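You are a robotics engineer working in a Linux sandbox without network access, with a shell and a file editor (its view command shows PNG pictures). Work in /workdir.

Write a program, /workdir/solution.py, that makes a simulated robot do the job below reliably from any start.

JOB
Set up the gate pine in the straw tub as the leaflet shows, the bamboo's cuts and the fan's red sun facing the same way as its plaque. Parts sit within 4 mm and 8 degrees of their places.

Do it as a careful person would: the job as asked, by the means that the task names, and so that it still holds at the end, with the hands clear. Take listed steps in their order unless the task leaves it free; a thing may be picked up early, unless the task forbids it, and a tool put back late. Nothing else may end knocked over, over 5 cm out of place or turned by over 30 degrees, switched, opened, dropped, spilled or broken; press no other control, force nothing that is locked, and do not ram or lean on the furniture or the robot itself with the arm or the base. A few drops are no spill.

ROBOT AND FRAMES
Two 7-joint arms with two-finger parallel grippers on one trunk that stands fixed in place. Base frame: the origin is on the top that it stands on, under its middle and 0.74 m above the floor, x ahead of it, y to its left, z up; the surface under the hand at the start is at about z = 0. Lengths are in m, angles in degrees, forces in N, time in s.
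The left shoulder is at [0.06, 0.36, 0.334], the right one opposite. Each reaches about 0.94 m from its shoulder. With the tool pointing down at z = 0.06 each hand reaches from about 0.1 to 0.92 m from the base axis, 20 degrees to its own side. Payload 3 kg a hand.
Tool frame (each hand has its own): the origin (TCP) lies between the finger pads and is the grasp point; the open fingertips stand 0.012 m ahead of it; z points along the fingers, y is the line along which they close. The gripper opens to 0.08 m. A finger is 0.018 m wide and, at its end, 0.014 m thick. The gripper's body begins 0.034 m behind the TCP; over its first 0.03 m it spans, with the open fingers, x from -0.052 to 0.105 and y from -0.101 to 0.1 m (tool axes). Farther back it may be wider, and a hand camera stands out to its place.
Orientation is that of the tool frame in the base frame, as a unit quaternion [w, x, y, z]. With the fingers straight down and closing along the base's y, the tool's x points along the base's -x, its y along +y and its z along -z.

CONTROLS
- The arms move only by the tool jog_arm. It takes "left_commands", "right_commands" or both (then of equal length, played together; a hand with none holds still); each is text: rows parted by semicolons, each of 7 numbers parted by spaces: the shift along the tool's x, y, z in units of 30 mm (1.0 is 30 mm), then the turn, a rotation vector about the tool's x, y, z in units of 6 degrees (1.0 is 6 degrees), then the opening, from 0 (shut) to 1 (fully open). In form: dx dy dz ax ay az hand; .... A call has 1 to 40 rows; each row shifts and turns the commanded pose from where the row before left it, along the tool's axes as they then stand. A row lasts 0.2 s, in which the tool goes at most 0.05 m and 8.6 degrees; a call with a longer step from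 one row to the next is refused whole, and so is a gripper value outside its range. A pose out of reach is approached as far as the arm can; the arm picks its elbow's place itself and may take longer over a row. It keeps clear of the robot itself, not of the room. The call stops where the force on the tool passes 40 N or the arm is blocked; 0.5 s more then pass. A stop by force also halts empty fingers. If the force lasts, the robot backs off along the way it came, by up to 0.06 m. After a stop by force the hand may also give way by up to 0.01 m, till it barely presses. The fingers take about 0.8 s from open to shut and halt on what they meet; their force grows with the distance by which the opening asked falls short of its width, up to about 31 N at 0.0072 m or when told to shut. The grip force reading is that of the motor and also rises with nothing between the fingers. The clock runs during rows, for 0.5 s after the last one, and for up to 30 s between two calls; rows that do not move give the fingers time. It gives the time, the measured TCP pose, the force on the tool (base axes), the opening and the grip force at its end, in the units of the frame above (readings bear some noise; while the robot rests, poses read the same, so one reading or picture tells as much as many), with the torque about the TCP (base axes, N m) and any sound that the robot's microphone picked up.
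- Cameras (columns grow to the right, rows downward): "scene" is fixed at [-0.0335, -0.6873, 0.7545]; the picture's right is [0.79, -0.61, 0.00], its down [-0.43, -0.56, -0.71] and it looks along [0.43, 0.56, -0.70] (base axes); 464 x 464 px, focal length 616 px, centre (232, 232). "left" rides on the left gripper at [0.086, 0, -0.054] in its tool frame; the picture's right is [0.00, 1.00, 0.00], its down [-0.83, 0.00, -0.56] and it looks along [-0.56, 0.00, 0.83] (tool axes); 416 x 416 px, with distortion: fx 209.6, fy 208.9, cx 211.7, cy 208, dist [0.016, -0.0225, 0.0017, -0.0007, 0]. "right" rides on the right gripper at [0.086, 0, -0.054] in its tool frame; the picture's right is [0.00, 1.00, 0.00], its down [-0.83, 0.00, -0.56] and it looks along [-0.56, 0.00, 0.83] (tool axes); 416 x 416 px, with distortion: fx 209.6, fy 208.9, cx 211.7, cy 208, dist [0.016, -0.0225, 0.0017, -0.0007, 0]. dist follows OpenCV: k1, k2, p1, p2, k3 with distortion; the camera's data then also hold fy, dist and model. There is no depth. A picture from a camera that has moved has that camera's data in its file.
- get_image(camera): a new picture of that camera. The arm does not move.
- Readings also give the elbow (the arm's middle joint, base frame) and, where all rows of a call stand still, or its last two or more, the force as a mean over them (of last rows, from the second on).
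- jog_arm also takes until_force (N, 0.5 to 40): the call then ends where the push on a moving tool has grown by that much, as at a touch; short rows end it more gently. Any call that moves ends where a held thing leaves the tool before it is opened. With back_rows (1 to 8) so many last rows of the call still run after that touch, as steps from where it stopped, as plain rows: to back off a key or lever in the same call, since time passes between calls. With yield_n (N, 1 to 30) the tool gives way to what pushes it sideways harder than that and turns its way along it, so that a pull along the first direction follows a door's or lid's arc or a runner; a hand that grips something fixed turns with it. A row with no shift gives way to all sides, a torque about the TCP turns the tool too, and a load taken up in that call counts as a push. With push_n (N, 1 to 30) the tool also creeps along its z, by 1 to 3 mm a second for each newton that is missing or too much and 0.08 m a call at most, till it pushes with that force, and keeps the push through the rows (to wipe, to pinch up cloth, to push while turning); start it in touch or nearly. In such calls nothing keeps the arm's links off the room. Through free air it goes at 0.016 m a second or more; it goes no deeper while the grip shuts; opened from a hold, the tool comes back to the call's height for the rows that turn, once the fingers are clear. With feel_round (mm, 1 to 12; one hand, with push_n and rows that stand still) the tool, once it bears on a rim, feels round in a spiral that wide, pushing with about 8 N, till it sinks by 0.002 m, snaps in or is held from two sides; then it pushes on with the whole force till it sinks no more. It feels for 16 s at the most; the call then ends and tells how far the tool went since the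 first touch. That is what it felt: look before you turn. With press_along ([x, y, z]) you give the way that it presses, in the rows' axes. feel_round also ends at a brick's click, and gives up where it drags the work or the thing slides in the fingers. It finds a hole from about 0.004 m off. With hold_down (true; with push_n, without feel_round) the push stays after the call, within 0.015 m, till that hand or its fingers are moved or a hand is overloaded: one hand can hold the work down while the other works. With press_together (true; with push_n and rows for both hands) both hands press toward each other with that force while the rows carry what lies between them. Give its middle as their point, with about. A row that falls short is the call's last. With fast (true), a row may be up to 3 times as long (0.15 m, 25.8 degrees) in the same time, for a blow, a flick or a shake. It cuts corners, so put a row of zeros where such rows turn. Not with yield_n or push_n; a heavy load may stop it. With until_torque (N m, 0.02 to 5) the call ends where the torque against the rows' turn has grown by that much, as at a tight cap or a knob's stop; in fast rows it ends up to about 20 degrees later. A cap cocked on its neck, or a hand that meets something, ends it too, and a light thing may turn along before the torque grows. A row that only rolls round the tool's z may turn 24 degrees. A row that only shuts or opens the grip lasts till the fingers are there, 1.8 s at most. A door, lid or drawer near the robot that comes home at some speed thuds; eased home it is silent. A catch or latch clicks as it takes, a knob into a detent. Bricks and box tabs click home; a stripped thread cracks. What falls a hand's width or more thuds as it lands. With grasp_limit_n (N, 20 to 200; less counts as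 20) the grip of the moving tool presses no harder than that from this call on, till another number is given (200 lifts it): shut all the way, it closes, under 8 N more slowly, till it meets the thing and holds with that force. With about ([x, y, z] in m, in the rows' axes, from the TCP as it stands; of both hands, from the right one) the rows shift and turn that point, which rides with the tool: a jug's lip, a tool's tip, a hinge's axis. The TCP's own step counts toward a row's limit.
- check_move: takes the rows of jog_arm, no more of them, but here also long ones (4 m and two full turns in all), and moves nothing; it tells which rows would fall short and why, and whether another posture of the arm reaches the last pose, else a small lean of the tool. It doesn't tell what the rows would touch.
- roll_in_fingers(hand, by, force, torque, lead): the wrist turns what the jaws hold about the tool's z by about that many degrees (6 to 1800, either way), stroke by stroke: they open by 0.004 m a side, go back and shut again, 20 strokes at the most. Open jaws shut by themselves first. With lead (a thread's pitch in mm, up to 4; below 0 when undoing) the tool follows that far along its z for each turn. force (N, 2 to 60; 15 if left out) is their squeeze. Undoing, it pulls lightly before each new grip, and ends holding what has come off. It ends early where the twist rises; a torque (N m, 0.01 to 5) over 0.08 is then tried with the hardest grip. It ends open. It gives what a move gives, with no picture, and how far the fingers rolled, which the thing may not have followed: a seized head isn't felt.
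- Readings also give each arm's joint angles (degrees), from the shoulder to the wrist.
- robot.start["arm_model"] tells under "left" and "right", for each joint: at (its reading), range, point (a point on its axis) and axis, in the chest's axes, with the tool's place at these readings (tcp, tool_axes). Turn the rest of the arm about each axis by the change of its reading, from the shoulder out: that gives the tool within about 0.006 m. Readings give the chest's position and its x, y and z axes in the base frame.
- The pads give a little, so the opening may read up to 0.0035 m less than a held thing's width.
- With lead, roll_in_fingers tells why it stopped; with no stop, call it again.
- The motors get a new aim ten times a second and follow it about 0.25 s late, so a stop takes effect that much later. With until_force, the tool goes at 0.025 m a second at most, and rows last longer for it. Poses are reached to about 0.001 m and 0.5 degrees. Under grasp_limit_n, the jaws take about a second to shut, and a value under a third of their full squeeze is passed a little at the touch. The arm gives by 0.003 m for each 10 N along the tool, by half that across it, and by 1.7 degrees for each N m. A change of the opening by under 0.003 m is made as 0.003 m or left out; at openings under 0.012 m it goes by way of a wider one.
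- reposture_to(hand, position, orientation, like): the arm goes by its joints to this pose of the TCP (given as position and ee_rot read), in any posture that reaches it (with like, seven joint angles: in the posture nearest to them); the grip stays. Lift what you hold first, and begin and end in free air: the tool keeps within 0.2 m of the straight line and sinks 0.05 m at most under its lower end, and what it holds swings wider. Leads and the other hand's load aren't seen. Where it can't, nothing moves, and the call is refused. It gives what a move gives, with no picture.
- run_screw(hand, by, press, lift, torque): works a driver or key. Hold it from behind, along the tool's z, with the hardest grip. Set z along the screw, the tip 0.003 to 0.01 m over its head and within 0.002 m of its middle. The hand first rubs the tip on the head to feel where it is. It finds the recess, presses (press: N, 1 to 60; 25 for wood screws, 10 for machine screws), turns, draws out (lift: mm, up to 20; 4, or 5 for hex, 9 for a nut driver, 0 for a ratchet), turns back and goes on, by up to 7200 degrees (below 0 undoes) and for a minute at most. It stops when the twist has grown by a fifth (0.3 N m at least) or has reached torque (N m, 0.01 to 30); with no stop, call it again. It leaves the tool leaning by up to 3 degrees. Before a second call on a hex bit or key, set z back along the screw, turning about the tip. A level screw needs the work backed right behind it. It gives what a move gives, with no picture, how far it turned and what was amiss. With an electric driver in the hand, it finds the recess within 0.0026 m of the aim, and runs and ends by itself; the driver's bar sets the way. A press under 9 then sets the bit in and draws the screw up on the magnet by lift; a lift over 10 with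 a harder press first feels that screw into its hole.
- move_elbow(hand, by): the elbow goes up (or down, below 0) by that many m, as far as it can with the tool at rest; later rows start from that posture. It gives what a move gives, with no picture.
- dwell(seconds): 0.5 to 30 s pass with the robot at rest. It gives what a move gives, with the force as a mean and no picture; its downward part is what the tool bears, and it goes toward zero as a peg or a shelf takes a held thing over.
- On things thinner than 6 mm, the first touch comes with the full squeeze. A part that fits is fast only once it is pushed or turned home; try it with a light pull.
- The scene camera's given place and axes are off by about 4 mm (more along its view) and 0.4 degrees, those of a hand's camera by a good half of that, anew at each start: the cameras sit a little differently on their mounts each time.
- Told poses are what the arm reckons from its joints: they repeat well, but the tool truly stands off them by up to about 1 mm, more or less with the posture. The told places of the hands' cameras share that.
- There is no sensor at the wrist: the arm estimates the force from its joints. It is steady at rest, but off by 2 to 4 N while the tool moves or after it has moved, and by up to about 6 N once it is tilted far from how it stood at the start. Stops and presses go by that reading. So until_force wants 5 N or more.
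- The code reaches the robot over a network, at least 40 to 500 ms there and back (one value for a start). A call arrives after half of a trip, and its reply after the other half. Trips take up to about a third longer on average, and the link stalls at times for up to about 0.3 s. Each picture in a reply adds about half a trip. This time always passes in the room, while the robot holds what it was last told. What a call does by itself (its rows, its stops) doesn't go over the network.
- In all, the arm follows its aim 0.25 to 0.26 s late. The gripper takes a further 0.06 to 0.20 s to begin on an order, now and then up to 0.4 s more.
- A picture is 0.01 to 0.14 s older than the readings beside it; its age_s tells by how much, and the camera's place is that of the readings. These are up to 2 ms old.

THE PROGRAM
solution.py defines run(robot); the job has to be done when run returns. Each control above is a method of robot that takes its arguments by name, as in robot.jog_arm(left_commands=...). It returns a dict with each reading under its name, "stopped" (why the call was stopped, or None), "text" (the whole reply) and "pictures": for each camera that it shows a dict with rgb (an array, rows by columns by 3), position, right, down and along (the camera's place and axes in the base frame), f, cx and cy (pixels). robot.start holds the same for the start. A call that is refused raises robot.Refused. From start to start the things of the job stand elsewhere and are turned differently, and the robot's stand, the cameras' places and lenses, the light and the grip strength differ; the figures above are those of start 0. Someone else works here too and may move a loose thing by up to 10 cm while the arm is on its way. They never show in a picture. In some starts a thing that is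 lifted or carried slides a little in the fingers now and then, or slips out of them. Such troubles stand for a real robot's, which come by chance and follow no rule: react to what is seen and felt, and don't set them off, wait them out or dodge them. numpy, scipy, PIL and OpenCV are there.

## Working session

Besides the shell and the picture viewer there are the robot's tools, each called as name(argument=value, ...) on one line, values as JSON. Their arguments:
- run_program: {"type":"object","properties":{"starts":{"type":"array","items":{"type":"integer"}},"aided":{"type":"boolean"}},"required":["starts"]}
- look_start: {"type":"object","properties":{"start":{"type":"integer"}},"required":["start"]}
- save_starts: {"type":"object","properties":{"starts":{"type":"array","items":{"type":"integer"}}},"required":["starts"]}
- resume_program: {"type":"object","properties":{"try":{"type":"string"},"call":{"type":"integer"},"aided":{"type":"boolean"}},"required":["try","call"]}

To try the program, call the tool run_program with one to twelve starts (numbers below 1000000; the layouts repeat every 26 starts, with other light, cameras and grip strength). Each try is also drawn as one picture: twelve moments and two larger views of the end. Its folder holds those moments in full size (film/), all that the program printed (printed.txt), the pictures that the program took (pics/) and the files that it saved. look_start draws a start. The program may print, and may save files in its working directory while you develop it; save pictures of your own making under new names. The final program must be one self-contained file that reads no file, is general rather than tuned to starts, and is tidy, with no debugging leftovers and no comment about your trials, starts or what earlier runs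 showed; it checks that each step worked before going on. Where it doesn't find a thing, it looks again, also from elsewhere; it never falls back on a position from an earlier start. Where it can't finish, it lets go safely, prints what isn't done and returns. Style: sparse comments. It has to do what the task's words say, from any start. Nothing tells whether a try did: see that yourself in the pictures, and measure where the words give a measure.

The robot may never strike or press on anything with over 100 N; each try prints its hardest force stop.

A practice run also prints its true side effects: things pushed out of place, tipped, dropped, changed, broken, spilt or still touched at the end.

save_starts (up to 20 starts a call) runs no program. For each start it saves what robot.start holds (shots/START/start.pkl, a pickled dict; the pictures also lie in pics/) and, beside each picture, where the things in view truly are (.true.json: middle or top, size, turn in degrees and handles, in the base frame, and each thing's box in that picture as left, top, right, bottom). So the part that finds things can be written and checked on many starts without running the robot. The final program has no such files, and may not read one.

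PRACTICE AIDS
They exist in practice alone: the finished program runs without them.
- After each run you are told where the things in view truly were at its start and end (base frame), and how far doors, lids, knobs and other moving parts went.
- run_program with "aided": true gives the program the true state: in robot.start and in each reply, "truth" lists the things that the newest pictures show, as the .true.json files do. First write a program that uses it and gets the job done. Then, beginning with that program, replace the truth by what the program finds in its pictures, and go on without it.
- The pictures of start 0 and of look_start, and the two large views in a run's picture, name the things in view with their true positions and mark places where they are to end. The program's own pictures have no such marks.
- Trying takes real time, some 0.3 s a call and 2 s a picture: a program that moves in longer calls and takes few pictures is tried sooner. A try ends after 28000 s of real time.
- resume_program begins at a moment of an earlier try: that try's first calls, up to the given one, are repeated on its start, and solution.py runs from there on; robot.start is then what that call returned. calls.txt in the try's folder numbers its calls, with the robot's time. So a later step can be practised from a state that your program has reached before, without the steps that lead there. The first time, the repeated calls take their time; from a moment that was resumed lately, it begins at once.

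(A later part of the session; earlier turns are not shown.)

```bash
cd /workdir && cat src/e_cell.py src/e_look.py
```

```text
# ---------------------------------------------------------------- moving

class Cell:
    """The robot, what it knows of the table, and safe moves among those things."""

    def __init__(self, robot):
        self.robot = robot
        self.left, self.right = self.arms = [Arm(name, robot.start) for name in ("left", "right")]
        self.things = [Thing(kind) for kind in KINDS]
        self.tub = self.the("tub")
        scene = robot.start["pictures"]["scene"]["position"]
        self.fixed = [TABLE, rod(scene - 0.03 * Z, scene + 0.08 * Z, 0.05)] + POST
        self.body = POST + self.left.base + self.right.base
        self.unseen = UNSEEN

    def the(self, kind):
        return next(thing for thing in self.things if thing.kind == kind)

    def other(self, arm):
        return self.right if arm is self.left else self.left

    def holder(self, part):
        return next((arm for arm in self.arms if arm.held is part), None)

    def surroundings(self, skip=()):
        return self.fixed + self.unseen + [s for thing in self.things if thing not in skip for s in thing.solids()]

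    def obstacles(self, arm, skip=(), partner=None):
        """What the arm must keep clear of, the table first, with the other arm as it stands or in a given posture."""
        other = self.other(arm)
        body = other.solids() + other.reserved if partner is None else other.solids(partner, OPEN)
        return self.surroundings([*skip, arm.held]) + other.guard + body

    def carried(self, arm):
        """The balls of the hand and of what it holds."""
        held = moved(inverse(arm.grip), arm.held.shape) if arm.held else []
        return balls_of(hand_solids(arm.width) + held)

    def note(self, reply):
        for arm in self.arms:
            arm.read(reply)
            if arm.held:
                arm.held.pose = arm.tool @ inverse(arm.grip)
        for arm in self.arms:
            if arm.held and arm.width < EMPTY:
                part, arm.held = arm.held, None
                part.lost = True
                part.settle(np.inf)
                raise Trouble(f"the {part.kind} slipped out of the {arm.name} hand")
        return reply["stopped"]

    def play(self, arm, rows, **options):
        text = ";".join(" ".join(f"{v:.4f}" for v in [*row, arm.opening]) for row in rows)
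        try:
            return self.note(self.robot.jog_arm(**{arm.name + "_commands": text}, **options))
        except self.robot.Refused as refusal:
            raise Trouble(f"the {arm.name} arm refused a move: {refusal}")

    def jog(self, arm, tools, step=0.015, turn=4 * DEG, **options):
        """Straight moves through the tool poses; gives the reason if the arm was stopped."""
        rows, last = [], arm.tool
        for goal in tools:
            for T in between(last, goal, step, turn):
                D = inverse(last) @ T
                rows.append([*place(D) / 0.03, *to_vector(axes(D)) / (6 * DEG)])
                last = T
        for k in range(0, len(rows), 40):
            stopped = self.play(arm, rows[k:k + 40], **options)
            if stopped:
                return stopped
        return None

    def glide(self, arm, tools, **options):
        """A jog that has to get there."""
        stopped = self.jog(arm, tools, **options)
        if length(place(arm.tool) - place(tools[-1])) > 0.004:
            arm.failed.append(arm.q)
            raise Trouble(f"the {arm.name} arm did not get through: {stopped or 'out of reach'}")

    def set_fingers(self, arm, width):
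        arm.opening = float(np.clip(width / OPEN, 0, 1))
        self.play(arm, np.zeros((2, 6)))

    def hop(self, arm, q, splits=3):
        T = arm.frames(q)[7]
        x, y, z, w = Rotation.from_matrix(axes(T)).as_quat().tolist()
        try:
            reply = self.robot.reposture_to(hand=arm.name, position=place(T).tolist(),
                                            orientation=[w, x, y, z], like=(q / DEG).tolist())
        except self.robot.Refused as refusal:
            if not splits:
                raise Blocked(f"the {arm.name} arm refused a move: {refusal}")
            self.hop(arm, (arm.q + q) / 2, splits - 1)
            return self.hop(arm, q, splits - 1)
        stopped = self.note(reply)
        if stopped or length(place(arm.tool) - place(T)) > 0.01:
            raise Bump(f"the {arm.name} arm was stopped on its way: {stopped}")

    def hops(self, arm, start, goal):
        """Splits a joint move until the tool stays near the straight line in each piece."""
        t = np.linspace(0, 1, 15)[:, None]
        p = place(arm.frames(start + t * (goal - start))[7])
        stray, sink = length(p - (p[0] + t * (p[-1] - p[0]))).max(), min(p[0, 2], p[-1, 2]) - p[:, 2].min()
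        if stray < 0.12 and sink < 0.025 and abs(goal - start).max() < 170 * DEG:
            return [goal]
        middle = (start + goal) / 2
        return self.hops(arm, start, middle) + self.hops(arm, middle, goal)

    def straight_out(self, arm, q, balls, solids):
        """A short straight move from the posture to where there is more room: its tool pose and posture."""
        T, room = arm.frames(q)[7], arm.room(q[None], balls, solids)[0]
        if room > 0.04:
            return None, q
        ways = unit(np.array([Z, -T[:3, 2], Z - T[:3, 2], 0.5 * Z + X, 0.5 * Z - X, 0.5 * Z + Y, 0.5 * Z - Y]))
        tools = shifted(T, np.arange(0.01, 0.101, 0.01)[:, None, None] * ways)
        path, good = arm.follow(np.tile(q, (len(ways), 1)), tools, each=True)
        rooms = np.where(good, arm.room(path, balls, solids), -1)
        clear = np.minimum.accumulate(rooms) > room - 0.002
        gain = np.where(clear, np.minimum(rooms, 0.042) - 0.05 * length(place(tools) - place(T)), -1)
        best = np.unravel_index(gain.argmax(), gain.shape)
        return (tools[best], path[best]) if gain[best] > room + 0.004 else (None, q)

    def follow_path(self, arm, goal, balls, solids):
        """Whether the arm got to the posture by a clear path; it halts if it takes another posture than planned."""
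        path = joint_path(arm, arm.q, goal, balls, solids, 0.03) or joint_path(arm, arm.q, goal, balls, solids, 0.014)
        if path is None:
            raise Blocked(f"no clear way for the {arm.name} arm")
        corners = [q for a, b in zip([arm.q] + path, path) for q in self.hops(arm, a, b)]
        for q in corners:
            arm.trail.append(arm.q)
            self.hop(arm, q)
            if q is not corners[-1] and joint_distance(arm.q, q) > 0.2:
                return False
        return True

    def travel(self, arm, goal):
        """To a posture: straight out of any narrow place, by the joints through free air, and straight in."""
        if joint_distance(arm.q, goal) < 0.01:
            return
        balls, solids = self.carried(arm), self.obstacles(arm)
        out = self.straight_out(arm, arm.q, balls, solids)[0]
        into, end = self.straight_out(arm, goal, balls, solids)
        if out is not None:
            self.jog(arm, [out])
        with arm.trying(goal):
            if not any(self.follow_path(arm, end, balls, solids) for _ in range(4)):
                raise Blocked(f"the {arm.name} arm keeps leaving its path")
        if into is not None:
            self.glide(arm, [arm.frames(goal)[7]])

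    def rest(self, *arms):
        for arm in arms:
            if joint_distance(arm.q, REST) > 0.15:
                try:
                    self.travel(arm, REST)
                except Blocked:
                    self.travel(self.other(arm), REST)
                    self.travel(arm, REST)
            if not arm.held and arm.opening < 1:
                self.set_fingers(arm, OPEN)

    def nearest_posture(self, arm, tools, cost=0.0, margin=0.03, like=None):
        """Of the postures with room to spare at these tool poses, the one that is cheapest to go to, and its price."""
        solids, balls = self.obstacles(arm), self.carried(arm)
        keep = np.flatnonzero(gap(tools, balls, solids) > margin)
        q, index = arm.postures(tools[keep], (14 if len(keep) > 20 else 5) * DEG)
        price = np.broadcast_to(cost, len(tools))[keep[index]] + arm.price(q)
        price += 0.7 * joint_distance(q, arm.q if like is None else like)
        order = np.argsort(price)
        for k in range(0, min(len(order), 3000), 150):
            some = order[k:k + 150]
            good = np.flatnonzero(arm.room(q[some], balls, solids) > margin * 0.8)
            if len(good):
                return q[some[good[0]]], price[some[good[0]]]
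        return None, np.inf


# ---------------------------------------------------------------- looking

CAMERA = pose((0.086, 0, -0.054), np.c_[Y, unit(np.array([-0.827, 0, -0.562])), unit(np.array([-0.562, 0, 0.827]))])
# Views over the left half of the table: the camera's place, what it looks at, its roll.
OVERVIEW = (((0.33, 0.24, 0.48), (0.22, 0.22, 0), 180), ((0.38, 0.33, 0.5), (0.42, 0.33, 0), 0),
            ((0.4, 0.33, 0.45), (0.58, 0.45, 0), 0), ((0.45, 0.07, 0.5), (0.43, 0.05, 0), 0))
MISSING, CLEAR = 0.25, 0.36


def aimed(at, target, roll):
    """Tool poses that put the hand's camera at a place and the target above the fingers in its picture."""
    along = unit(target - at)
    level = unit(np.cross(along, X) + 1e-6 * Y)
    R = np.stack([level, np.cross(along, level), along], -1) @ rot(2, roll) @ rot(0, -10 * DEG)
    return pose(at, R) @ inverse(CAMERA)


def landmarks(thing):
    """Points of a thing that a good view shows."""
    kind = thing.kind
    if kind == "tub":
        points = np.array([hole for name, hole in HOLES.items() if name != "ring"])
    elif kind == "ring":
        points = circle(RING_RADIUS, n=8)
    else:
        whole = POLES[kind] if kind in POLES else FAN_LENGTH if kind == "fan" else SPRIGS[kind][1]
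        points = np.array([0, 0.05, 0.15, 0.3, 0.5, 0.75, 0.85, 0.97])[:, None] * whole * Z
    return apply(thing.pose, points)


def in_sight(eyes, points, solids):
    """For each eye, the share of the points that nothing hides."""
    way = eyes[:, None] - points
    reach = np.minimum(np.arange(0.012, 0.36, 0.008), length(way)[..., None] - 0.01)
    ray = points[:, None] + unit(way)[:, :, None] * reach[..., None]
    return (distance(ray, solids, 0.004).min(-1) > 0.002).mean(-1)


class Viewer(Cell):
    def view(self, arm, thing, before):
        """A posture from which the arm's camera sees the thing well, from another side than before; its price."""
        points, axis, flat = landmarks(thing), thing.pose[:3, 2], thing.kind in ("tub", "ring")
        other, others = self.other(arm), [t for t in self.things if t is not thing and not t.lost]
        buried = distance(points, [s for t in others for s in t.solids()], 0.01) < -0.002
        points = points if buried.all() else points[~buried]
        target = (points.min(0) + points.max(0)) / 2
        reach = max(0.15, 1.7 * length(points - target).max())
        up, around, far = product((-10, 8, 24, 40, 56, 72), range(0, 360, 15), (1, 1.3, 1.7)).T
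        ways = rot(2, around * DEG) @ rot(1, -up * DEG) @ X
        eyes = target + reach * far[:, None] * ways
        alike = ("bamboo", "leaf", "wood") if thing.kind in SPRIGS else ("bamboo", "leaf")
        confusing = [s for t in others if t.colour in alike for s in t.solids()]
        cost = 18 - 14 * in_sight(eyes, points, self.surroundings([thing]) + other.base + other.solids())
        cost += 3 * (far - 1) + 2 * (up < 20) + 40 * np.maximum(0.1 - eyes[:, 0], 0)
        cost -= 4 * in_sight(2 * target - eyes, points, confusing)
        along = abs(ways @ axis)
        cost += 10 * np.maximum(0.75 - along, 0) if flat else np.interp(along, (0.7, 0.87, 1), (0, 1.7, 10))
        if (thing.kind in POLES or thing.kind == "fan") and not before:
            cost += 4 * np.maximum(0.6 + ways @ thing.pose[:3, 1], 0)
        for shot in before:
            sights = [v if flat else v - (v @ axis)[..., None] * axis for v in (ways, shot.eye - target)]
            cost += 10 / len(before) * np.maximum(0.85 - np.sin(angle_between(*sights)), 0)
            cost += 15 * np.maximum(0.5 - angle_between(ways, shot.eye - target), 0)
        cost[gap(pose(eyes), np.array([[0, 0, 0, 0.02]]), self.obstacles(arm)) < 0.03] = np.inf
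        order = np.argsort(cost)[:np.isfinite(cost).sum()]
        for some in np.split(order, [50, 130]):
            pick, roll = product(some, range(0, 360, 30)).reshape(-1, 2).T
            pick = pick.astype(int)
            tools = aimed(eyes[pick], target, roll * DEG)
            seen = apply(inverse(tools @ CAMERA), points)
            u, v = seen[..., 0] / seen[..., 2], seen[..., 1] / seen[..., 2]
            outside = ((abs(u) > 0.85) | (v < -0.85) | (v > np.where(abs(u) < 0.2, 0.6, 0.22))).mean(-1)
            q, price = self.nearest_posture(arm, tools, cost[pick] + 14 * outside)
            if q is not None:
                return q, price
        return None, np.inf

    def riders(self, base):
        """The parts that stand in, or lie on, a tub or stand."""
        if base.loose or base.pose is None:
            return []
        parts = [t for t in self.things if t.loose and not t.lost and not self.holder(t)]
        below = (np.maximum(place(t.pose) - 0.012 * Z, [-9, -9, 0.01]) for t in parts)
        return [t for t, point in zip(parts, below) if distance(point, base.solids(), 0.01) < 0]

    def shift(self, thing, to):
        for rider in self.riders(thing):
            rider.pose = to @ inverse(thing.pose) @ rider.pose
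        thing.pose = to

    def review(self, shot):
        """Follows the things that someone has pushed aside, and gives them."""
        news, fixed = [], [rider for base in self.things for rider in self.riders(base)]
        for thing in self.things:
            if thing.lost or thing.kind == "corner" or thing in fixed or self.holder(thing):
                continue
            was = quality(thing, [shot], if_hidden=1)
            if was < 0.45:
                found = seek_slid(thing, shot)
                gain = np.diff(agreement(thing.marks, np.array([thing.pose, found]), [shot], 0.005)[0])[0]
                better = gain > 20 and quality(thing, [shot], found) > max(0.5, was + 0.2)
                if better and departure(thing, found, thing.pose) > 0.008:
                    self.shift(thing, found)
                    news.append(thing)
        return news

    def snap(self, arm):
        picture = self.robot.get_image(camera=arm.name)["pictures"][arm.name]
        if arm.gain is None:
            arm.gain = grey_gain(picture["rgb"])
        shot = Shot(picture, arm, self.body + self.left.solids() + self.right.solids(), self.things)
        shot.news = self.review(shot)
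        return shot

    def look_at(self, thing, arms, before):
        """One more close picture of the thing, by the arm that is better placed."""
        for _ in range(3):
            q, _, arm = min(((*self.view(arm, thing, before), arm) for arm in arms), key=lambda v: v[1])
            if q is None:
                break
            with suppress(Blocked):
                self.travel(arm, q)
                return self.snap(arm)
        raise Blocked(f"no view of the {thing.kind}")

    def overview(self, scatter):
        """Pictures of the whole table from above."""
        shots, rolls = [], np.arange(-45, 46, 15)
        self.rest(*self.arms)
        for arm in self.arms:
            for at, target, roll in OVERVIEW if not arm.held else ():
                aside = RNG.normal(0, scatter, (2, 3)) * [[1, 1, 0.5], [2, 2, 0]]
                at, target = [at, target] * np.array([1, -arm.side, 1]) + aside
                tools = aimed(np.tile(at, (len(rolls), 1)), target, (roll + rolls) * DEG)
                q = self.nearest_posture(arm, tools, abs(rolls) / 30)[0]
                with suppress(Blocked):
                    if q is not None:
                        self.travel(arm, q)
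                        shots.append(self.snap(arm))
            self.rest(arm)
        return shots


# ---------------------------------------------------------------- finding and measuring

class Watcher(Viewer):
    def sockets(self, part):
        """The floors of the holes in which the part may stand."""
        if not part.loose or part.kind == "ring":
            return []
        if part.kind in POLES:
            stand, floors = self.the("pole stand"), POLE_STAND_HOLES
        else:
            stand, floors = self.the("sprig stand"), np.r_[SPRIG_STAND_HOLES, SPRIG_STAND_HOLES * [-1, -1, 1]]
        holes = np.array([hole for name, hole in HOLES.items()
                          if name != "ring" and (name in POLES) == (part.kind in POLES)]) - HOLE_DEPTH * Z
        return [p for base, points in ((stand, floors), (self.tub, holes)) if not base.lost
                for p in apply(base.pose, points)]

    def find(self, thing, shots):
        if thing.kind == "corner":
            grid = product(np.arange(0.6, 1.0, 0.01), np.arange(0.5, 1.0, 0.01), [0])
            fits = [anneal(thing, shots, pose(grid), 0.006)]
        else:
            known = [t for t in self.things if not t.lost and t.kind != "corner" and t not in self.riders(thing)]
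            fits = [seek(thing, shots, [s for t in known for s in t.solids()]) for _ in range(1 if thing.loose else 2)]
        if self.sockets(thing):
            standing, score = seek_standing(thing, shots, np.array(self.sockets(thing)))
            fits.append((standing, score if thing.round else 2 * score))
        was, thing.pose = thing.pose, max(fits, key=lambda fit: fit[1])[0]
        if thing.pose is not None:
            adjust([thing], shots)
            little_seen = not thing.loose and tally(thing, shots)[0] < 0.4 * len(thing.marks.centre)
            thing.lost = little_seen or quality(thing, shots) < (0.3 if thing.loose else 0.42)
            if thing.kind == "ring":
                flat = abs(thing.pose[2, 2]) > 0.96 and thing.pose[2, 3] < 0.02
                upright = thing.pose @ pose(R=rot(0, np.pi * (thing.pose[2, 2] < 0)))
                thing.pose = pose(place(upright) * [1, 1, 0]) if flat else upright
            if thing.loose:
                thing.settle(0.014 * (thing.pose[2, 2] < 0.9))
        found, thing.pose = thing.pose, was
        if not thing.lost:
            self.shift(thing, found)
        return not thing.lost

    def look_over(self, scatter, arms=(), doubtful=()):
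        """Seeks all that is lost, and those of the doubtful things that do not show where they are taken to be."""
        shots = self.overview(scatter)
        for thing in doubtful:
            thing.lost = thing.lost or quality(thing, shots, if_hidden=1) < CLEAR
        fixtures = [t for t in self.things if t.lost and not t.loose and self.find(t, shots)]
        if fixtures and arms:
            adjust(fixtures, shots, arms=arms)
        for part in self.things:
            if part.lost and part.loose:
                self.find(part, shots)

    def search(self, wanted, arms=()):
        """Looks over the table, from new places each time, until the wanted things are found."""
        for scatter in (0, 0.05, 0.08, 0.08):
            if any(thing.lost for thing in wanted):
                self.look_over(scatter, arms)
        for thing in wanted:
            if thing.lost:
                raise Trouble(f"the {thing.kind} is not to be found")

    def resurvey(self):
        sure = [self.tub, *self.riders(self.tub), self.left.held, self.right.held]
        with suppress(Trouble):
            self.look_over(0.05, doubtful=[t for t in self.things if t not in sure])

    def sort_poles(self, shots):
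        """Tells the poles in the stand apart by their heights."""
        stand, poles = self.the("pole stand"), [self.the(kind) for kind in POLES]
        for pole in poles:
            pole.lost = True
        adjust([stand], shots)
        feet = apply(stand.pose, POLE_STAND_HOLES)
        fits = [[seek_standing(pole, shots, foot[None]) for foot in feet] for pole in poles]
        order = max(itertools.permutations(range(3)), key=lambda ks: sum(row[k][1] for row, k in zip(fits, ks)))
        for pole, row, k in zip(poles, fits, order):
            pole.pose, pole.lost = row[k][0], False

    def calibrate(self):
        """Learns from the holes of the tub how the cameras sit on the hands."""
        for _ in range(4):
            self.search([self.tub])
            shots = []
            for arm in self.arms:
                own = []
                with suppress(Blocked):
                    for _ in range(3):
                        own.append(self.look_at(self.tub, [arm], own))
                shots += own
                self.rest(arm)
            refit(self.tub, shots)
            adjust([self.tub], shots, (8, 4, 2, 2), self.arms)
            fits = [quality(self.tub, [shot]) for shot in shots]
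            if min(fits) > CLEAR and np.mean(fits) > 0.55 and not any(self.tub in shot.news for shot in shots[1:]):
                return
            self.tub.lost = fits[-1] < CLEAR
            for arm in self.arms:
                arm.eye = np.eye(4)

    def survey(self):
        for arm in self.arms:
            self.jog(arm, [shifted(arm.tool, [-0.03, 0, max(0.4 - arm.tool[2, 3], 0)])], step=0.04)
        with suppress(Trouble):
            self.search([t for t in self.things if t.kind not in ("pot", "twine")], self.arms)
        self.unseen = UNSEEN[1:] if self.the("corner").lost else []
        self.calibrate()
        if sum(t.kind in POLES for t in self.riders(self.the("pole stand"))) > 1:
            shots = []
            for _ in range(2):
                shots.append(self.look_at(self.the("tall pole"), self.arms, shots))
            self.sort_poles(shots)

    def chances(self, part, n=1500):
        """Families of poses into which the part may have got."""
        def scattered(shift, turn):
            return nudged(part.pose, part.token, RNG.normal(size=(n, 6)) * np.repeat([shift, turn], 3))

        holder = self.holder(part)
        along = part.pose @ pose(np.arange(-0.051 if holder else 0, 0.05, 0.003)[:, None] * Z)
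        families = [np.vstack([along, slips(part, holder.tool) if holder else scattered(0.008, 0.2)])]
        if part.kind in SPRIGS:
            families += [scattered(0.003, 0.25), scattered(0.001, 1.2)]
        elif not part.round:
            families.append((along[:, None] @ TURNS).reshape(-1, 4, 4))
        if part.kind in POLES:
            tops = (POLES[part.kind] + np.arange(-0.051, 0.052, 0.006))[:, None] * Z
            end_for_end = part.pose @ pose(tops, rot(0, np.pi))
            families.append((end_for_end[:, None] @ TURNS).reshape(-1, 4, 4))
        feet = [p for p in self.sockets(part) if length((p - place(part.pose))[:2]) < 0.015]
        return families + ([standing_on(np.array(feet))] if feet and not holder else [])

    def fit(self, part, shots):
        """Fits the part to close pictures, with the tub if that is near and in sight; whether it is precise."""
        refit(part, shots, *self.chances(part))
        near = length((place(part.pose) - place(self.tub.pose))[:2]) < 0.12
        both = near and tally(self.tub, shots)[0] > 36
        doubt = np.sqrt(np.diag(adjust([part, self.tub] if both else [part], shots)[0]))
        clear = sum(quality(part, [shot]) > CLEAR for shot in shots if shot.arm.held is not part)
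        part.settle()
        if near and part.kind == "ring" and len(shots) < 3:
            return False
        enough = 0.002 if near and part.kind in SPRIGS and not self.holder(part) else 0.001
        return clear > 1 and doubt[:2].max() < enough and doubt[5] < 1.5 * DEG

    def measure(self, part, arms, own=()):
        """Looks at the part from new sides until its pose is precise; whether it was there."""
        shots, start, fresh = [], part.pose, True
        for _ in range(5):
            try:
                shot = self.look_at(part, arms, shots)
            except Blocked:
                if len(shots) + len(own) < 2:
                    raise
                self.fit(part, [*shots, *own])
                break
            if part in shot.news or self.tub in shot.news:
                start = part.pose
                if shots and fresh:  # a second such change points to a wrong pose rather than to a move
                    shots, fresh = [], False
            shots.append(shot)
            if len(shots) > 1:
                if self.fit(part, [*shots, *own]):
                    return True
                if quality(part, shots) < MISSING:
                    part.pose = start
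                    if not own:
                        break
        return len(shots) + len(own) > 1 and quality(part, shots) > CLEAR

    def locate(self, part):
        for _ in range(3):
            self.search([self.tub, part])
            self.rest(*self.arms)
            seen = self.measure(part, self.arms)
            if seen and gap(part.pose, balls_of(part.shape), self.surroundings([part])) < 0.012:
                return
            part.lost = True
        raise Trouble(f"the {part.kind} does not show clearly")

    def confirm(self, arm, thing):
        """Makes sure by one picture that the thing is still where it was."""
        shot = self.snap(arm)
        if thing in shot.news or quality(thing, [shot], if_hidden=1) < MISSING:
            thing.lost = thing is self.tub and thing not in shot.news
            raise Trouble(f"the {thing.kind} has moved")
        return shot

    def regrip(self, holder, was):
        """Takes over the measured pose of the held part; gives by how much it has changed."""
        part = holder.held
        holder.grip, holder.span = inverse(part.pose) @ holder.tool, holder.width + PADS
        return departure(part, part.pose, was)

    def gauge(self, holder):
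        """Measures with both cameras how the part sits in the hand."""
        was = holder.held.pose
        self.measure(holder.held, [self.other(holder)], [self.snap(holder)])
        return self.regrip(holder, was)

    def slippage(self, holder):
        """How far the part has plainly shifted in the hand, going by one picture from each camera."""
        part, was = holder.held, holder.held.pose
        shots = [self.snap(arm) for arm in self.arms]
        unmoved = anneal(part, shots, was[None], 0.002, lambda poses: -(departure(part, poses, was) / 0.0012) ** 2)[0]
        refit(part, shots, *self.chances(part))
        if quality(part, shots) < max(quality(part, shots, unmoved) + 0.12, CLEAR):
            part.pose = was
        return self.regrip(holder, was)
```

```bash
cd /workdir && cat src/f_grasp.py
```

```text
# ---------------------------------------------------------------- planning grips

APPROACH, RETREAT, HOVER = 0.065, 0.035, 0.015
GAPE, LOOSE = 0.014, 0.008
HANDOVER_PRICE, SNUG_PRICE, DROP_PRICE, DEAR = 3.0, 2.0, 60.0, 14.0
SNUG, SHOVE = 0.45, 0.035
RING_TILT = 20 * DEG

# Tool poses in the part's frame, by style and by turn about the part's axis.
Grips = namedtuple("Grips", "poses width cost")
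Way = namedtuple("Way", "arm grip width start track price")
Relay = namedtuple("Relay", "posture way price")


def price_of(plan):
    return plan.price if plan else np.inf


def reaching(point, lean, roll, short, tilt=0):
    """The tool pose that stops short of the point, leaning from straight above towards +x."""
    return back(pose(point, rot(1, (lean + 180) * DEG) @ rot(2, roll * DEG) @ rot(1, tilt * DEG)), short)


def grip_styles(part):
    """Rows of: pose, width between the fingers, cost for each turn."""
    def style(point, lean, roll, short, width, cost=0.0, tilt=0):
        return reaching(point, lean, roll, short, tilt), width, cost + 0 * TURN_ANGLES

    kind = part.kind
    if kind == "ring":
        for lean, roll, tilt in product((0, 90), (90, -90), (-20, 0, 20)):
            yield style(RING_RADIUS * X, lean, roll, 0.004 if lean else 0.0075, 2 * ROPE_RADIUS, abs(tilt) / 20, tilt)
    elif kind in POLES:
        whole = POLES[kind]
        heights = np.r_[whole - 0.031, np.arange(whole - CUT_HEIGHT, 0.02, -0.022)]
        for height, lean, roll in product(heights, (25, 38, 50, 64, 77, 90, 110), (0, 180)):
            reach = whole - CUT_HEIGHT / 2 * (1 + abs(np.cos(TURN_ANGLES))) - height
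            cost = np.where(reach > 0.002, 0.4 * (reach < 0.008), np.inf)
            yield style(height * Z, lean, roll, 0.004 * (lean > 60), 2 * POLE_RADIUS, cost)
    else:
        for height, lean, roll in product(np.arange(part.stem - 0.01, 0.009, -0.012), range(60, 136, 15), (0, 180)):
            yield style(height * Z, lean, roll, 0.003, 2 * STEM_RADIUS, 0.2)
            if height < 0.03 or height > part.stem - 0.02 or kind == "fan":
                yield style(height * Z, lean, roll, 0.0075, 2 * STEM_RADIUS, 1.0)
    if kind == "fan":
        flat = np.where(abs(np.sin(TURN_ANGLES)) < 0.01, 0, np.inf)
        for lean, roll, short in product(range(0, 91, 15), (0, 180), (0.003, 0.014)):
            cost = flat if lean > 40 or short < 0.01 else np.inf
            yield style((FAN_LENGTH - 0.016) * Z, lean, roll, short, BLADE, cost)
    if kind in SPRIGS:
        stem, whole, radius = SPRIGS[kind]
        middle, half = (stem + whole) / 2 * Z, (whole - stem) / 2
        for lean, roll in product((15, 30, 42, 54, 66, 78, 90, 110), (0, 180)):
            yield style(middle, lean, roll, 0.002, 2 * radius, 0.6)
        for skew, roll, tilt in product((-58, -44, -28, 28, 44, 58), (0, 180), (0, 13, 26)):
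            extra = max(half - radius, 0) * abs(np.sin(skew * DEG))
            yield style(middle, 90, roll + skew, 0.002, 2 * (radius + extra), 1.5 + (extra / 0.0023) ** 2, tilt)


def all_grips(part):
    poses, width, cost = map(np.array, zip(*grip_styles(part)))
    poses, width = TURNS @ poses[:, None], np.repeat(width[:, None], len(TURNS), 1)
    cost[hand_gap(poses, width + LOOSE, part.shape) < 0.0025] = np.inf
    keep = np.isfinite(cost).any(1)
    return Grips(poses[keep], width[keep], cost[keep])


def pinch(room):
    """The price of having little room."""
    return np.where(room > 0.002, 5 * np.maximum(1 - room / 0.014, 0) ** 2, np.inf)


def crowding(grips, grip, width):
    """The price of having one hand at each of the grips while the other has the given one."""
    live = np.isfinite(grips.cost)
    poses, widths = grips.poses[live], grips.width[live] + GAPE
    room = np.min([hand_gap(back(poses, by), widths, moved(back(grip, own), hand_solids(width + GAPE)))
                   for by, own in ((0, 0), (0.025, 0), (0, 0.025))], axis=0)
    apart = angle_between(poses[:, :3, 2], grip[:3, 2])
    price = np.full(live.shape, np.inf)
    price[live] = pinch(room) + np.maximum(110 * DEG - apart, 0)
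    return price


def any_turn(price, part):
    return np.broadcast_to(price.min(1, keepdims=True), price.shape) if part.round else price


def cheapest(price, count):
    """Indices of some cheap grips that are not much alike."""
    price = price.copy()
    for _ in range(count):
        style, turn = np.unravel_index(price.argmin(), price.shape)
        if np.isinf(price[style, turn]):
            break
        yield style, turn
        price[style, np.cos(TURN_ANGLES - TURN_ANGLES[turn])[:price.shape[1]] > 0.8] += 2
        price[style, turn] = np.inf
        price[max(style - 4, 0):style + 5] += 0.4


class Options:
    """One track of straight tool moves for each grip; tracks are priced roughly and checked on demand."""

    def __init__(self, arm, grips, tracks, gapes, solids, body, leeway, graze):
        self.arm, self.grips, self.gapes, self.solids = arm, grips, gapes, solids
        self.tracks = tracks.reshape(len(tracks), -1, 4, 4)
        self.ways = {}
        live = np.flatnonzero(np.isfinite(grips.cost))
        room = np.full(len(live), 0.05)
        for step in np.argsort(self.tracks[:, 0, 2, 3]):
            tools, widths = self.tracks[step, live], grips.width.flat[live] + gapes[step]
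            ends = 0.01 * leeway ** 2 if step in (0, len(tracks) - 1) else 0
            room = np.minimum(room, hand_gap(tools, widths, solids[1:] + arm.base) - ends + graze)
            good = (room > 0.002) & (hand_gap(tools, widths, solids[:1]) > 0.0002)
            live, room = live[good], room[good]
        self.cost = np.full(grips.cost.size, np.inf)
        berth = hand_gap(self.tracks[[0, len(tracks) // 2]][:, live], grips.width.flat[live], body).min(0)
        self.cost[live] = grips.cost.flat[live] + pinch(room) + 90 * np.maximum(0.04 - berth, 0)
        q, index = arm.postures(self.tracks[len(tracks) // 2, live], 20 * DEG)
        price = np.full(grips.cost.size, np.inf)
        np.minimum.at(price, live[index], self.posture_cost(q, arm.link_room(q, solids)))
        self.price = (price + self.cost).reshape(grips.cost.shape)

    def posture_cost(self, q, room):
        return self.arm.price(q) + np.where(room > 0.012, 100 * np.maximum(0.035 - room, 0), np.inf)

    def way(self, index):
        """The checked way for a grip, or None; its price is put right."""
        k = np.ravel_multi_index(index, self.price.shape)
        if k not in self.ways:
            arm, track, width = self.arm, self.tracks[:, k], self.grips.width[index]
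            hand = hand_balls(width + GAPE)
            q = now = arm.postures(track[:1])[0]
            price = np.zeros(len(q))
            for step in range(len(track)):
                if not len(q):
                    break
                path, good = arm.follow(now, between(track[max(step - 1, 0)], track[step], 0.025, 8 * DEG))
                now = path[-1]
                room = np.minimum(arm.link_room(now, self.solids), arm.own_room(now, hand))
                price = np.maximum(price, self.posture_cost(now, room))
                q, now, price = (v[good & np.isfinite(price)] for v in (q, now, price))
            self.price[index] = total = price.min(initial=np.inf) + self.cost[k]
            self.ways[k] = Way(arm, self.grips.poses[index], width, q[price.argmin()], track, total) if len(q) else None
        return self.ways[k]

    def best(self, extra=0.0):
        """Index of the cheapest grip that holds up, or None."""
        for _ in range(200):
            total = self.price + extra
            index = np.unravel_index(total.argmin(), total.shape)
            if np.isinf(total[index]):
                break
            known = np.ravel_multi_index(index, total.shape) in self.ways
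            if self.way(index) and known:
                return index
        return None

    def best_way(self):
        index = self.best()
        return None if index is None else self.way(index)


def cheapest_way(options):
    return min((some.best_way() for some in options), key=price_of)


class Planner(Watcher):
    leeway = 1.0  # scales the straight ways in and out
    graze = 0.0  # by how much the hand may come closer to things than otherwise
    passes = 0  # handovers of the part in work

    def options(self, arm, part, grips, tracks, gapes):
        solids = self.obstacles(arm, [part, *self.riders(part)], REST)
        return Options(arm, grips, np.array(tracks), gapes, solids, self.body, self.leeway, self.graze)

    def pick_options(self, arm, part, grips):
        tools, k = part.pose @ grips.poses, self.leeway
        upright = part.pose[2, 2] > 0.9 and part.kind != "ring"
        rise = part.pose[:3, 2] * 0.06 if upright else k * 0.07 * Z
        level = abs(tools[..., 2, 2:3]) < 0.7
        first = shifted(back(tools, np.where(level[..., 0], RETREAT + k * 0.01, k * APPROACH)), level * k * 0.03 * Z)
        tracks = (first, back(tools, k * RETREAT), back(tools, k * 0.015), tools,
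                  shifted(tools, rise / 2), shifted(tools, rise))
        return self.options(arm, part, grips, tracks, [GAPE] * 4 + [0] * 2)

    def seat(self, part):
        return self.tub.pose @ pose(HOLES[part.hole] - part.depth * Z)

    def place_options(self, arm, part, grips):
        """The ring goes down over the poles and ends tipped, since one finger is under it."""
        solids, seat, k = self.obstacles(arm, [part], REST), self.seat(part), self.leeway
        seated = level = seat @ grips.poses
        if part.kind == "ring":
            tips = to_matrix(RING_TILT * np.cross(unit(place(grips.poses) * [1, 1, 0]), Z))
            seated = seat @ pose(RING_RADIUS * np.sin(RING_TILT) * Z, tips) @ grips.poses
            above = shifted(level, axes(seat) @ [0, 0.006, max(POLES.values()) - HOLE_DEPTH + HOVER])
            aside = shifted(above, k * 0.025 * Z)
        else:
            above = shifted(level, (HOLE_DEPTH + HOVER) * Z)
            aside = shifted(above, axes(seat) @ (k ** 2 * 0.022 * unit(HOLES[part.hole] * [1, 1, 0]) + k * 0.025 * Z))
        live, drop = np.isfinite(grips.cost), np.zeros(grips.cost.shape)
        heights, opened = np.arange(0, 0.021 if k == 1 else 0.026, 0.005), grips.width[live] + LOOSE
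        room = np.array([hand_gap(shifted(seated[live], h * Z), opened, solids) for h in heights])
        if part.kind == "fan":  # its blade must not come down on the fingers
            caught = [hand_gap(shifted(grips.poses[live], h * Z), opened, part.shape) < 0.003 for h in heights]
            room[1:][np.logical_or.accumulate(caught[1:])] = -1
        drop[live] = heights[(DROP_PRICE * heights[:, None] + pinch(room + self.graze)).argmin(0)]
        tools = shifted(seated, drop[..., None] * Z)
        fall, turn = place(tools) - place(above), to_vector(axes(tools) @ flip(axes(above)))
        down = [pose(place(above) + t * fall, to_matrix(t * turn) @ axes(above)) for t in (0, 0.33, 0.66)]
        out = -tools[..., :3, 2]
        out = np.where(place(grips.poses)[..., 2:] > part.stem, unit(out + 1.5 * Z), out)
        away = [shifted(tools, out * by) for by in (0, 0.015, max(k * RETREAT, 0.025))]
        tracks = aside, *down, *away, shifted(away[-1], k ** 2 * 0.025 * Z)
        grips = grips._replace(cost=grips.cost + DROP_PRICE * drop)
        return self.options(arm, part, grips, tracks, [0] * 4 + [LOOSE] * 4)

    def worth(self, part, grips, places, arm, relays):
        """For each grip of the arm, the price of placing the part from it with so many handovers at most."""
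        for _ in range(4):
            for index in list(cheapest(places[arm].price, 5)):
                places[arm].way(index)
        price = places[arm].price
        if relays:
            onward = self.worth(part, grips, places, self.other(arm), relays - 1)
            for index in cheapest(onward[:, :1] if part.round else onward, 6):
                relay = crowding(grips, grips.poses[index], grips.width[index]) + onward[index]
                price = np.minimum(price, relay + HANDOVER_PRICE + grips.cost)
        return any_turn(price, part)

    def plan_pick(self, part):
        """The pick that leads to the part's place most easily, with the price of it all."""
        grips = all_grips(part)
        picks = {arm: self.pick_options(arm, part, grips) for arm in self.arms}
        places = {arm: self.place_options(arm, part, grips) for arm in self.arms}
        best = None
        for relays, arm in itertools.product(range(3), self.arms):
            if price_of(best) < 2 + HANDOVER_PRICE * relays:
                break
            worth = self.worth(part, grips, places, arm, relays)
            for _ in range(40):
                index = picks[arm].best(worth)
                if index is None or relays:
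                    break
                before = worth[index]
                places[arm].way((index[0], places[arm].price[index[0]].argmin()) if part.round else index)
                worth = any_turn(places[arm].price, part).copy()
                if worth[index] <= before:
                    break
            if index is not None and picks[arm].price[index] + worth[index] < price_of(best):
                best = picks[arm].way(index)._replace(price=picks[arm].price[index] + worth[index])
        return best

    def snugly(self, plan, subject, dear):
        """Makes the plan, with less leeway if that is what it takes."""
        self.leeway = 1.0
        roomy = plan(subject)
        if price_of(roomy) > dear:
            self.leeway = SNUG
            snug = plan(subject)
            if price_of(snug) + SNUG_PRICE < price_of(roomy):
                return snug
        self.leeway = 1.0
        return roomy

    def plan_fetch(self, part):
        return self.snugly(self.plan_pick, part, DEAR)

    def hardship(self, part):
        """The prices of the easiest pick of the part and of the easiest way into its place, added."""
        grips, total = all_grips(part), 0
        for options in (self.pick_options, self.place_options):
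            if np.isfinite(total):
                total += price_of(cheapest_way(options(arm, part, grips) for arm in self.arms))
        return total

    def plan_place(self, arm, angles=np.arange(0, 360, 5) * DEG):
        poses = spin(angles if arm.held.round else [0]) @ arm.grip[None, None]
        grips = Grips(poses, np.full(poses.shape[:2], arm.span), np.zeros(poses.shape[:2]))
        return self.place_options(arm, arm.held, grips).best_way()

    def plan_descent(self, arm):
        """The way down for the part as it now sits in the hand. If it can't be turned, the hand may brush others."""
        angles = heading(inverse(self.tub.pose) @ arm.held.pose) + np.array([0, -4, 4]) * DEG
        way = self.plan_place(arm, angles)
        if way is None and not arm.held.round:
            self.graze = 0.0045
            way = self.plan_place(arm)
            self.graze = 0.0
        return way

    def plan_onward(self, arm):
        """The way of the held part into its place, or a handover if that is better."""
        way = self.plan_place(arm)
        return min(way, self.plan_handover(arm), key=price_of) if price_of(way) > 6 and self.passes < 7 else way

    def plan_put_down(self, arm, n=3000):
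        """A way to lay the held part on a free spot of the table."""
        part, (yaw, tilt, roll) = arm.held, RNG.uniform(-np.pi, np.pi, (3, n))
        R = rot(2, yaw) @ rot(0, (part.kind != "ring") * np.pi / 2 + tilt / 7) @ rot(2, roll)
        poses = pose(RNG.uniform((0.2, -0.5, 0), (0.55, 0.5, 0), (n, 3)), R) @ pose(-part.token)
        balls = balls_of(part.shape)
        heights = apply(poses, balls[:, :3])[..., 2] - balls[:, 3]
        poses = shifted(poses, (0.002 - heights.min(-1, keepdims=True)) * Z)
        free = gap(poses, balls, self.obstacles(arm, [part], REST)[1:]) > 0.04
        cost = np.where(free, 40 * np.ptp(heights, axis=-1), np.inf)
        tools = poses[None] @ arm.grip
        tracks = shifted(tools, 0.06 * Z), tools, back(tools, 0.02), shifted(back(tools, RETREAT), 0.03 * Z)
        grips = Grips(np.broadcast_to(arm.grip, tools.shape), np.full((1, n), arm.span), cost[None])
        return self.options(arm, part, grips, tracks, [0] + [GAPE] * 3).best_way()

    def plan_nudge(self, ring, short):
        """A way to push the ring towards its place with the tips of the shut fingers, stopping short by so much."""
        off, outward = (place(ring.pose) - place(self.seat(ring))) * [1, 1, 0], TURNS[:, :3, 0]
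        push = outward @ off
        touches = np.array([pose(0.0035 * rot(1, (lean - 90) * DEG) @ Z)
                            @ reaching(RING_RADIUS * X, lean, roll, ROPE_RADIUS + 0.0125)
                            for lean, roll in product((48, 58, 68, 77), (0, 180))])
        tools = pose(place(self.seat(ring)) + off + 0.001 * Z) @ TURNS @ touches[:, None]
        cost = np.where(push > 0.5 * length(off), 1500 * length(off - push[:, None] * outward), np.inf)
        near = shifted(tools, (short + 0.005) * outward)
        far = shifted(back(near, RETREAT), 0.02 * Z)
        tracks = far, near, shifted(tools, (short - push)[:, None] * outward), near, far
        return self.plan_push(ring, tracks, np.tile(cost, (len(tools), 1)))

    def plan_shove(self, thing, push, n=1500):
        """A way to push the thing by so much over the table, with the tips of the shut fingers."""
        balls, riders = balls_of(thing.solids()), self.riders(thing)
        others = self.surroundings([thing, *riders])[1:] + self.body
        free = gap(pose(np.linspace(0, 1, 6)[:, None] * push), balls, others)
        if free.min() < min(free[0], 0.004) - 0.001:
            return None
        glance, yaw, lean, roll = RNG.uniform([-15, 0, 0, 0], [15, 360, 75, 360], (n, 4)).T * DEG
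        target = RNG.choice(balls, n)
        tips = target[:, :3] - (target[:, 3:] + 0.018) * (rot(2, glance * thing.loose) @ unit(push))
        tips[:, 2] = np.maximum(tips[:, 2], 0.003 + 0.016 * np.sin(lean))
        tools, shut = back(pose(tips, rot(2, yaw) @ rot(1, np.pi - lean) @ rot(2, roll)), 0.012), np.zeros(n)
        touch, above = (hand_gap(back(tools, by), shut, thing.solids()) for by in (0, 0.02))
        spared = np.minimum(gap(tools, BODY_BALLS, thing.solids()),
                            hand_gap(tools, shut, [s for t in riders for s in t.solids()]))
        good = (touch > 0.003) & (touch < 0.011) & (above > 0.003) & (spared > 0.012)
        lever = target[:, :3] - apply(thing.pose, thing.token[None])
        askew = abs(np.cross(unit(push), lever)[:, 2])
        cost = np.where(good, 2 * abs(glance) + 100 * askew + 30 * length(lever), np.inf)
        far, end = back(tools, APPROACH), shifted(tools, push + touch[:, None] * unit(push))
        tracks = np.array([far, tools, end, shifted(tools, push), shifted(far, push)])
        return self.plan_push(thing, tracks[:, None], cost[None] - cost.min() if good.any() else cost[None])

    def plan_room(self, part, things):
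        """Of these things, the one to push so that the part is easier to handle, and the way; or None twice."""
        self.leeway, best = SNUG, (np.inf, None, None)
        now = self.hardship(part)
        for thing, yaw, far in itertools.product(things, range(0, 360, 20), (SHOVE, 2 * SHOVE, 3.5 * SHOVE)):
            push, stood = far * rot(2, yaw * DEG) @ X, thing.pose
            way = self.plan_shove(thing, push) if thing.loose or far == SHOVE else None
            if way:
                self.shift(thing, shifted(stood, push))
                then = self.hardship(part)
                self.shift(thing, stood)
                price = then + way.price / 3 + 15 * far + 4 * (thing is not part)
                if then < now - 1 and price < best[0]:
                    best = price, thing, way
        return best[1:]

    def plan_push(self, thing, tracks, cost):
        grips = Grips(tracks[1], np.zeros(cost.shape), cost)
        return cheapest_way(self.options(arm, thing, grips, tracks, [0] * 5) for arm in self.arms)

    def plan_handover(self, giver):
        """The giver's posture and the taker's way for passing the part on towards its place."""
        part, taker = giver.held, self.other(giver)
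        grips = all_grips(part)
        places = {arm: self.place_options(arm, part, grips) for arm in self.arms}
        crowded = crowding(grips, giver.grip, giver.span) + HANDOVER_PRICE + 1.5 * self.passes
        for relays in range(3):
            price = crowded + self.worth(part, grips, places, taker, relays)
            candidates = list(cheapest(price, 8))
            for index in candidates if not relays else ():
                last = (index[0], places[taker].price[index[0]].argmin()) if part.round else index
                price[index] = crowded[index] + price_of(places[taker].way(last))
            for index in sorted(candidates, key=price.__getitem__):
                found = np.isfinite(price[index]) and self.meeting(giver, taker, grips.poses[index])
                if found:
                    way = Way(taker, grips.poses[index], grips.width[index], found[1], None, 0)
                    return Relay(found[0], way, price[index])
        return None

    def meeting(self, giver, taker, taking):
        """Postures of both arms, in free air, from which the taker can close in on its grip."""
        grip = giver.grip
        across = unit(grip[:3, 2] - taking[:3, 2])
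        level = unit(np.cross(across, np.eye(3)[np.argmin(abs(across))]))
        x, z, swing, yaw = product((0.36, 0.48), (0.4, 0.48), range(0, 360, 20), (-30, 0, 30)).T
        R = rot(2, (yaw + 90 * giver.side - 90) * DEG) @ rot(1, swing * DEG) \
            @ np.array([np.cross(across, level), across, level])
        where = pose(np.c_[x, 0 * x, z], R) @ pose(-(place(grip) + place(taking)) / 2)
        hand, best = hand_balls(0.05), []
        for arm, tools in ((giver, where @ grip), (taker, back(where @ taking, APPROACH))):
            solids = self.surroundings([giver.held]) + self.other(arm).base
            q, index = arm.postures(tools, 20 * DEG)
            price = arm.price(q)
            price[(gap(tools, hand, solids)[index] < 0.04) | (arm.link_room(q, solids) < 0.04)] = np.inf
            least, posture = np.full(len(tools), np.inf), np.zeros((len(tools), 7))
            order = np.argsort(-price)
            least[index[order]], posture[index[order]] = price[order], q[order]
            best.append((least, posture))
        total = best[0][0] + best[1][0]
        for k in np.argsort(total)[:12]:
            if np.isinf(total[k]):
                break
            give, take = best[0][1][k], best[1][1][k]
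            path, near = taker.follow(take, between(back(where[k] @ taking, APPROACH), where[k] @ taking, 0.025, 1))
            away = giver.follow(give, between(where[k] @ grip, back(where[k] @ grip, APPROACH), 0.025, 1))[1]
            apart = min(taker.link_room(path, giver.solids(give)).min(), giver.link_room(give, taker.solids(path[-1])))
            if near and away and min(apart, giver.own_room(give, hand), taker.own_room(take, hand)) > 0.025:
                return give, take
        return None
```

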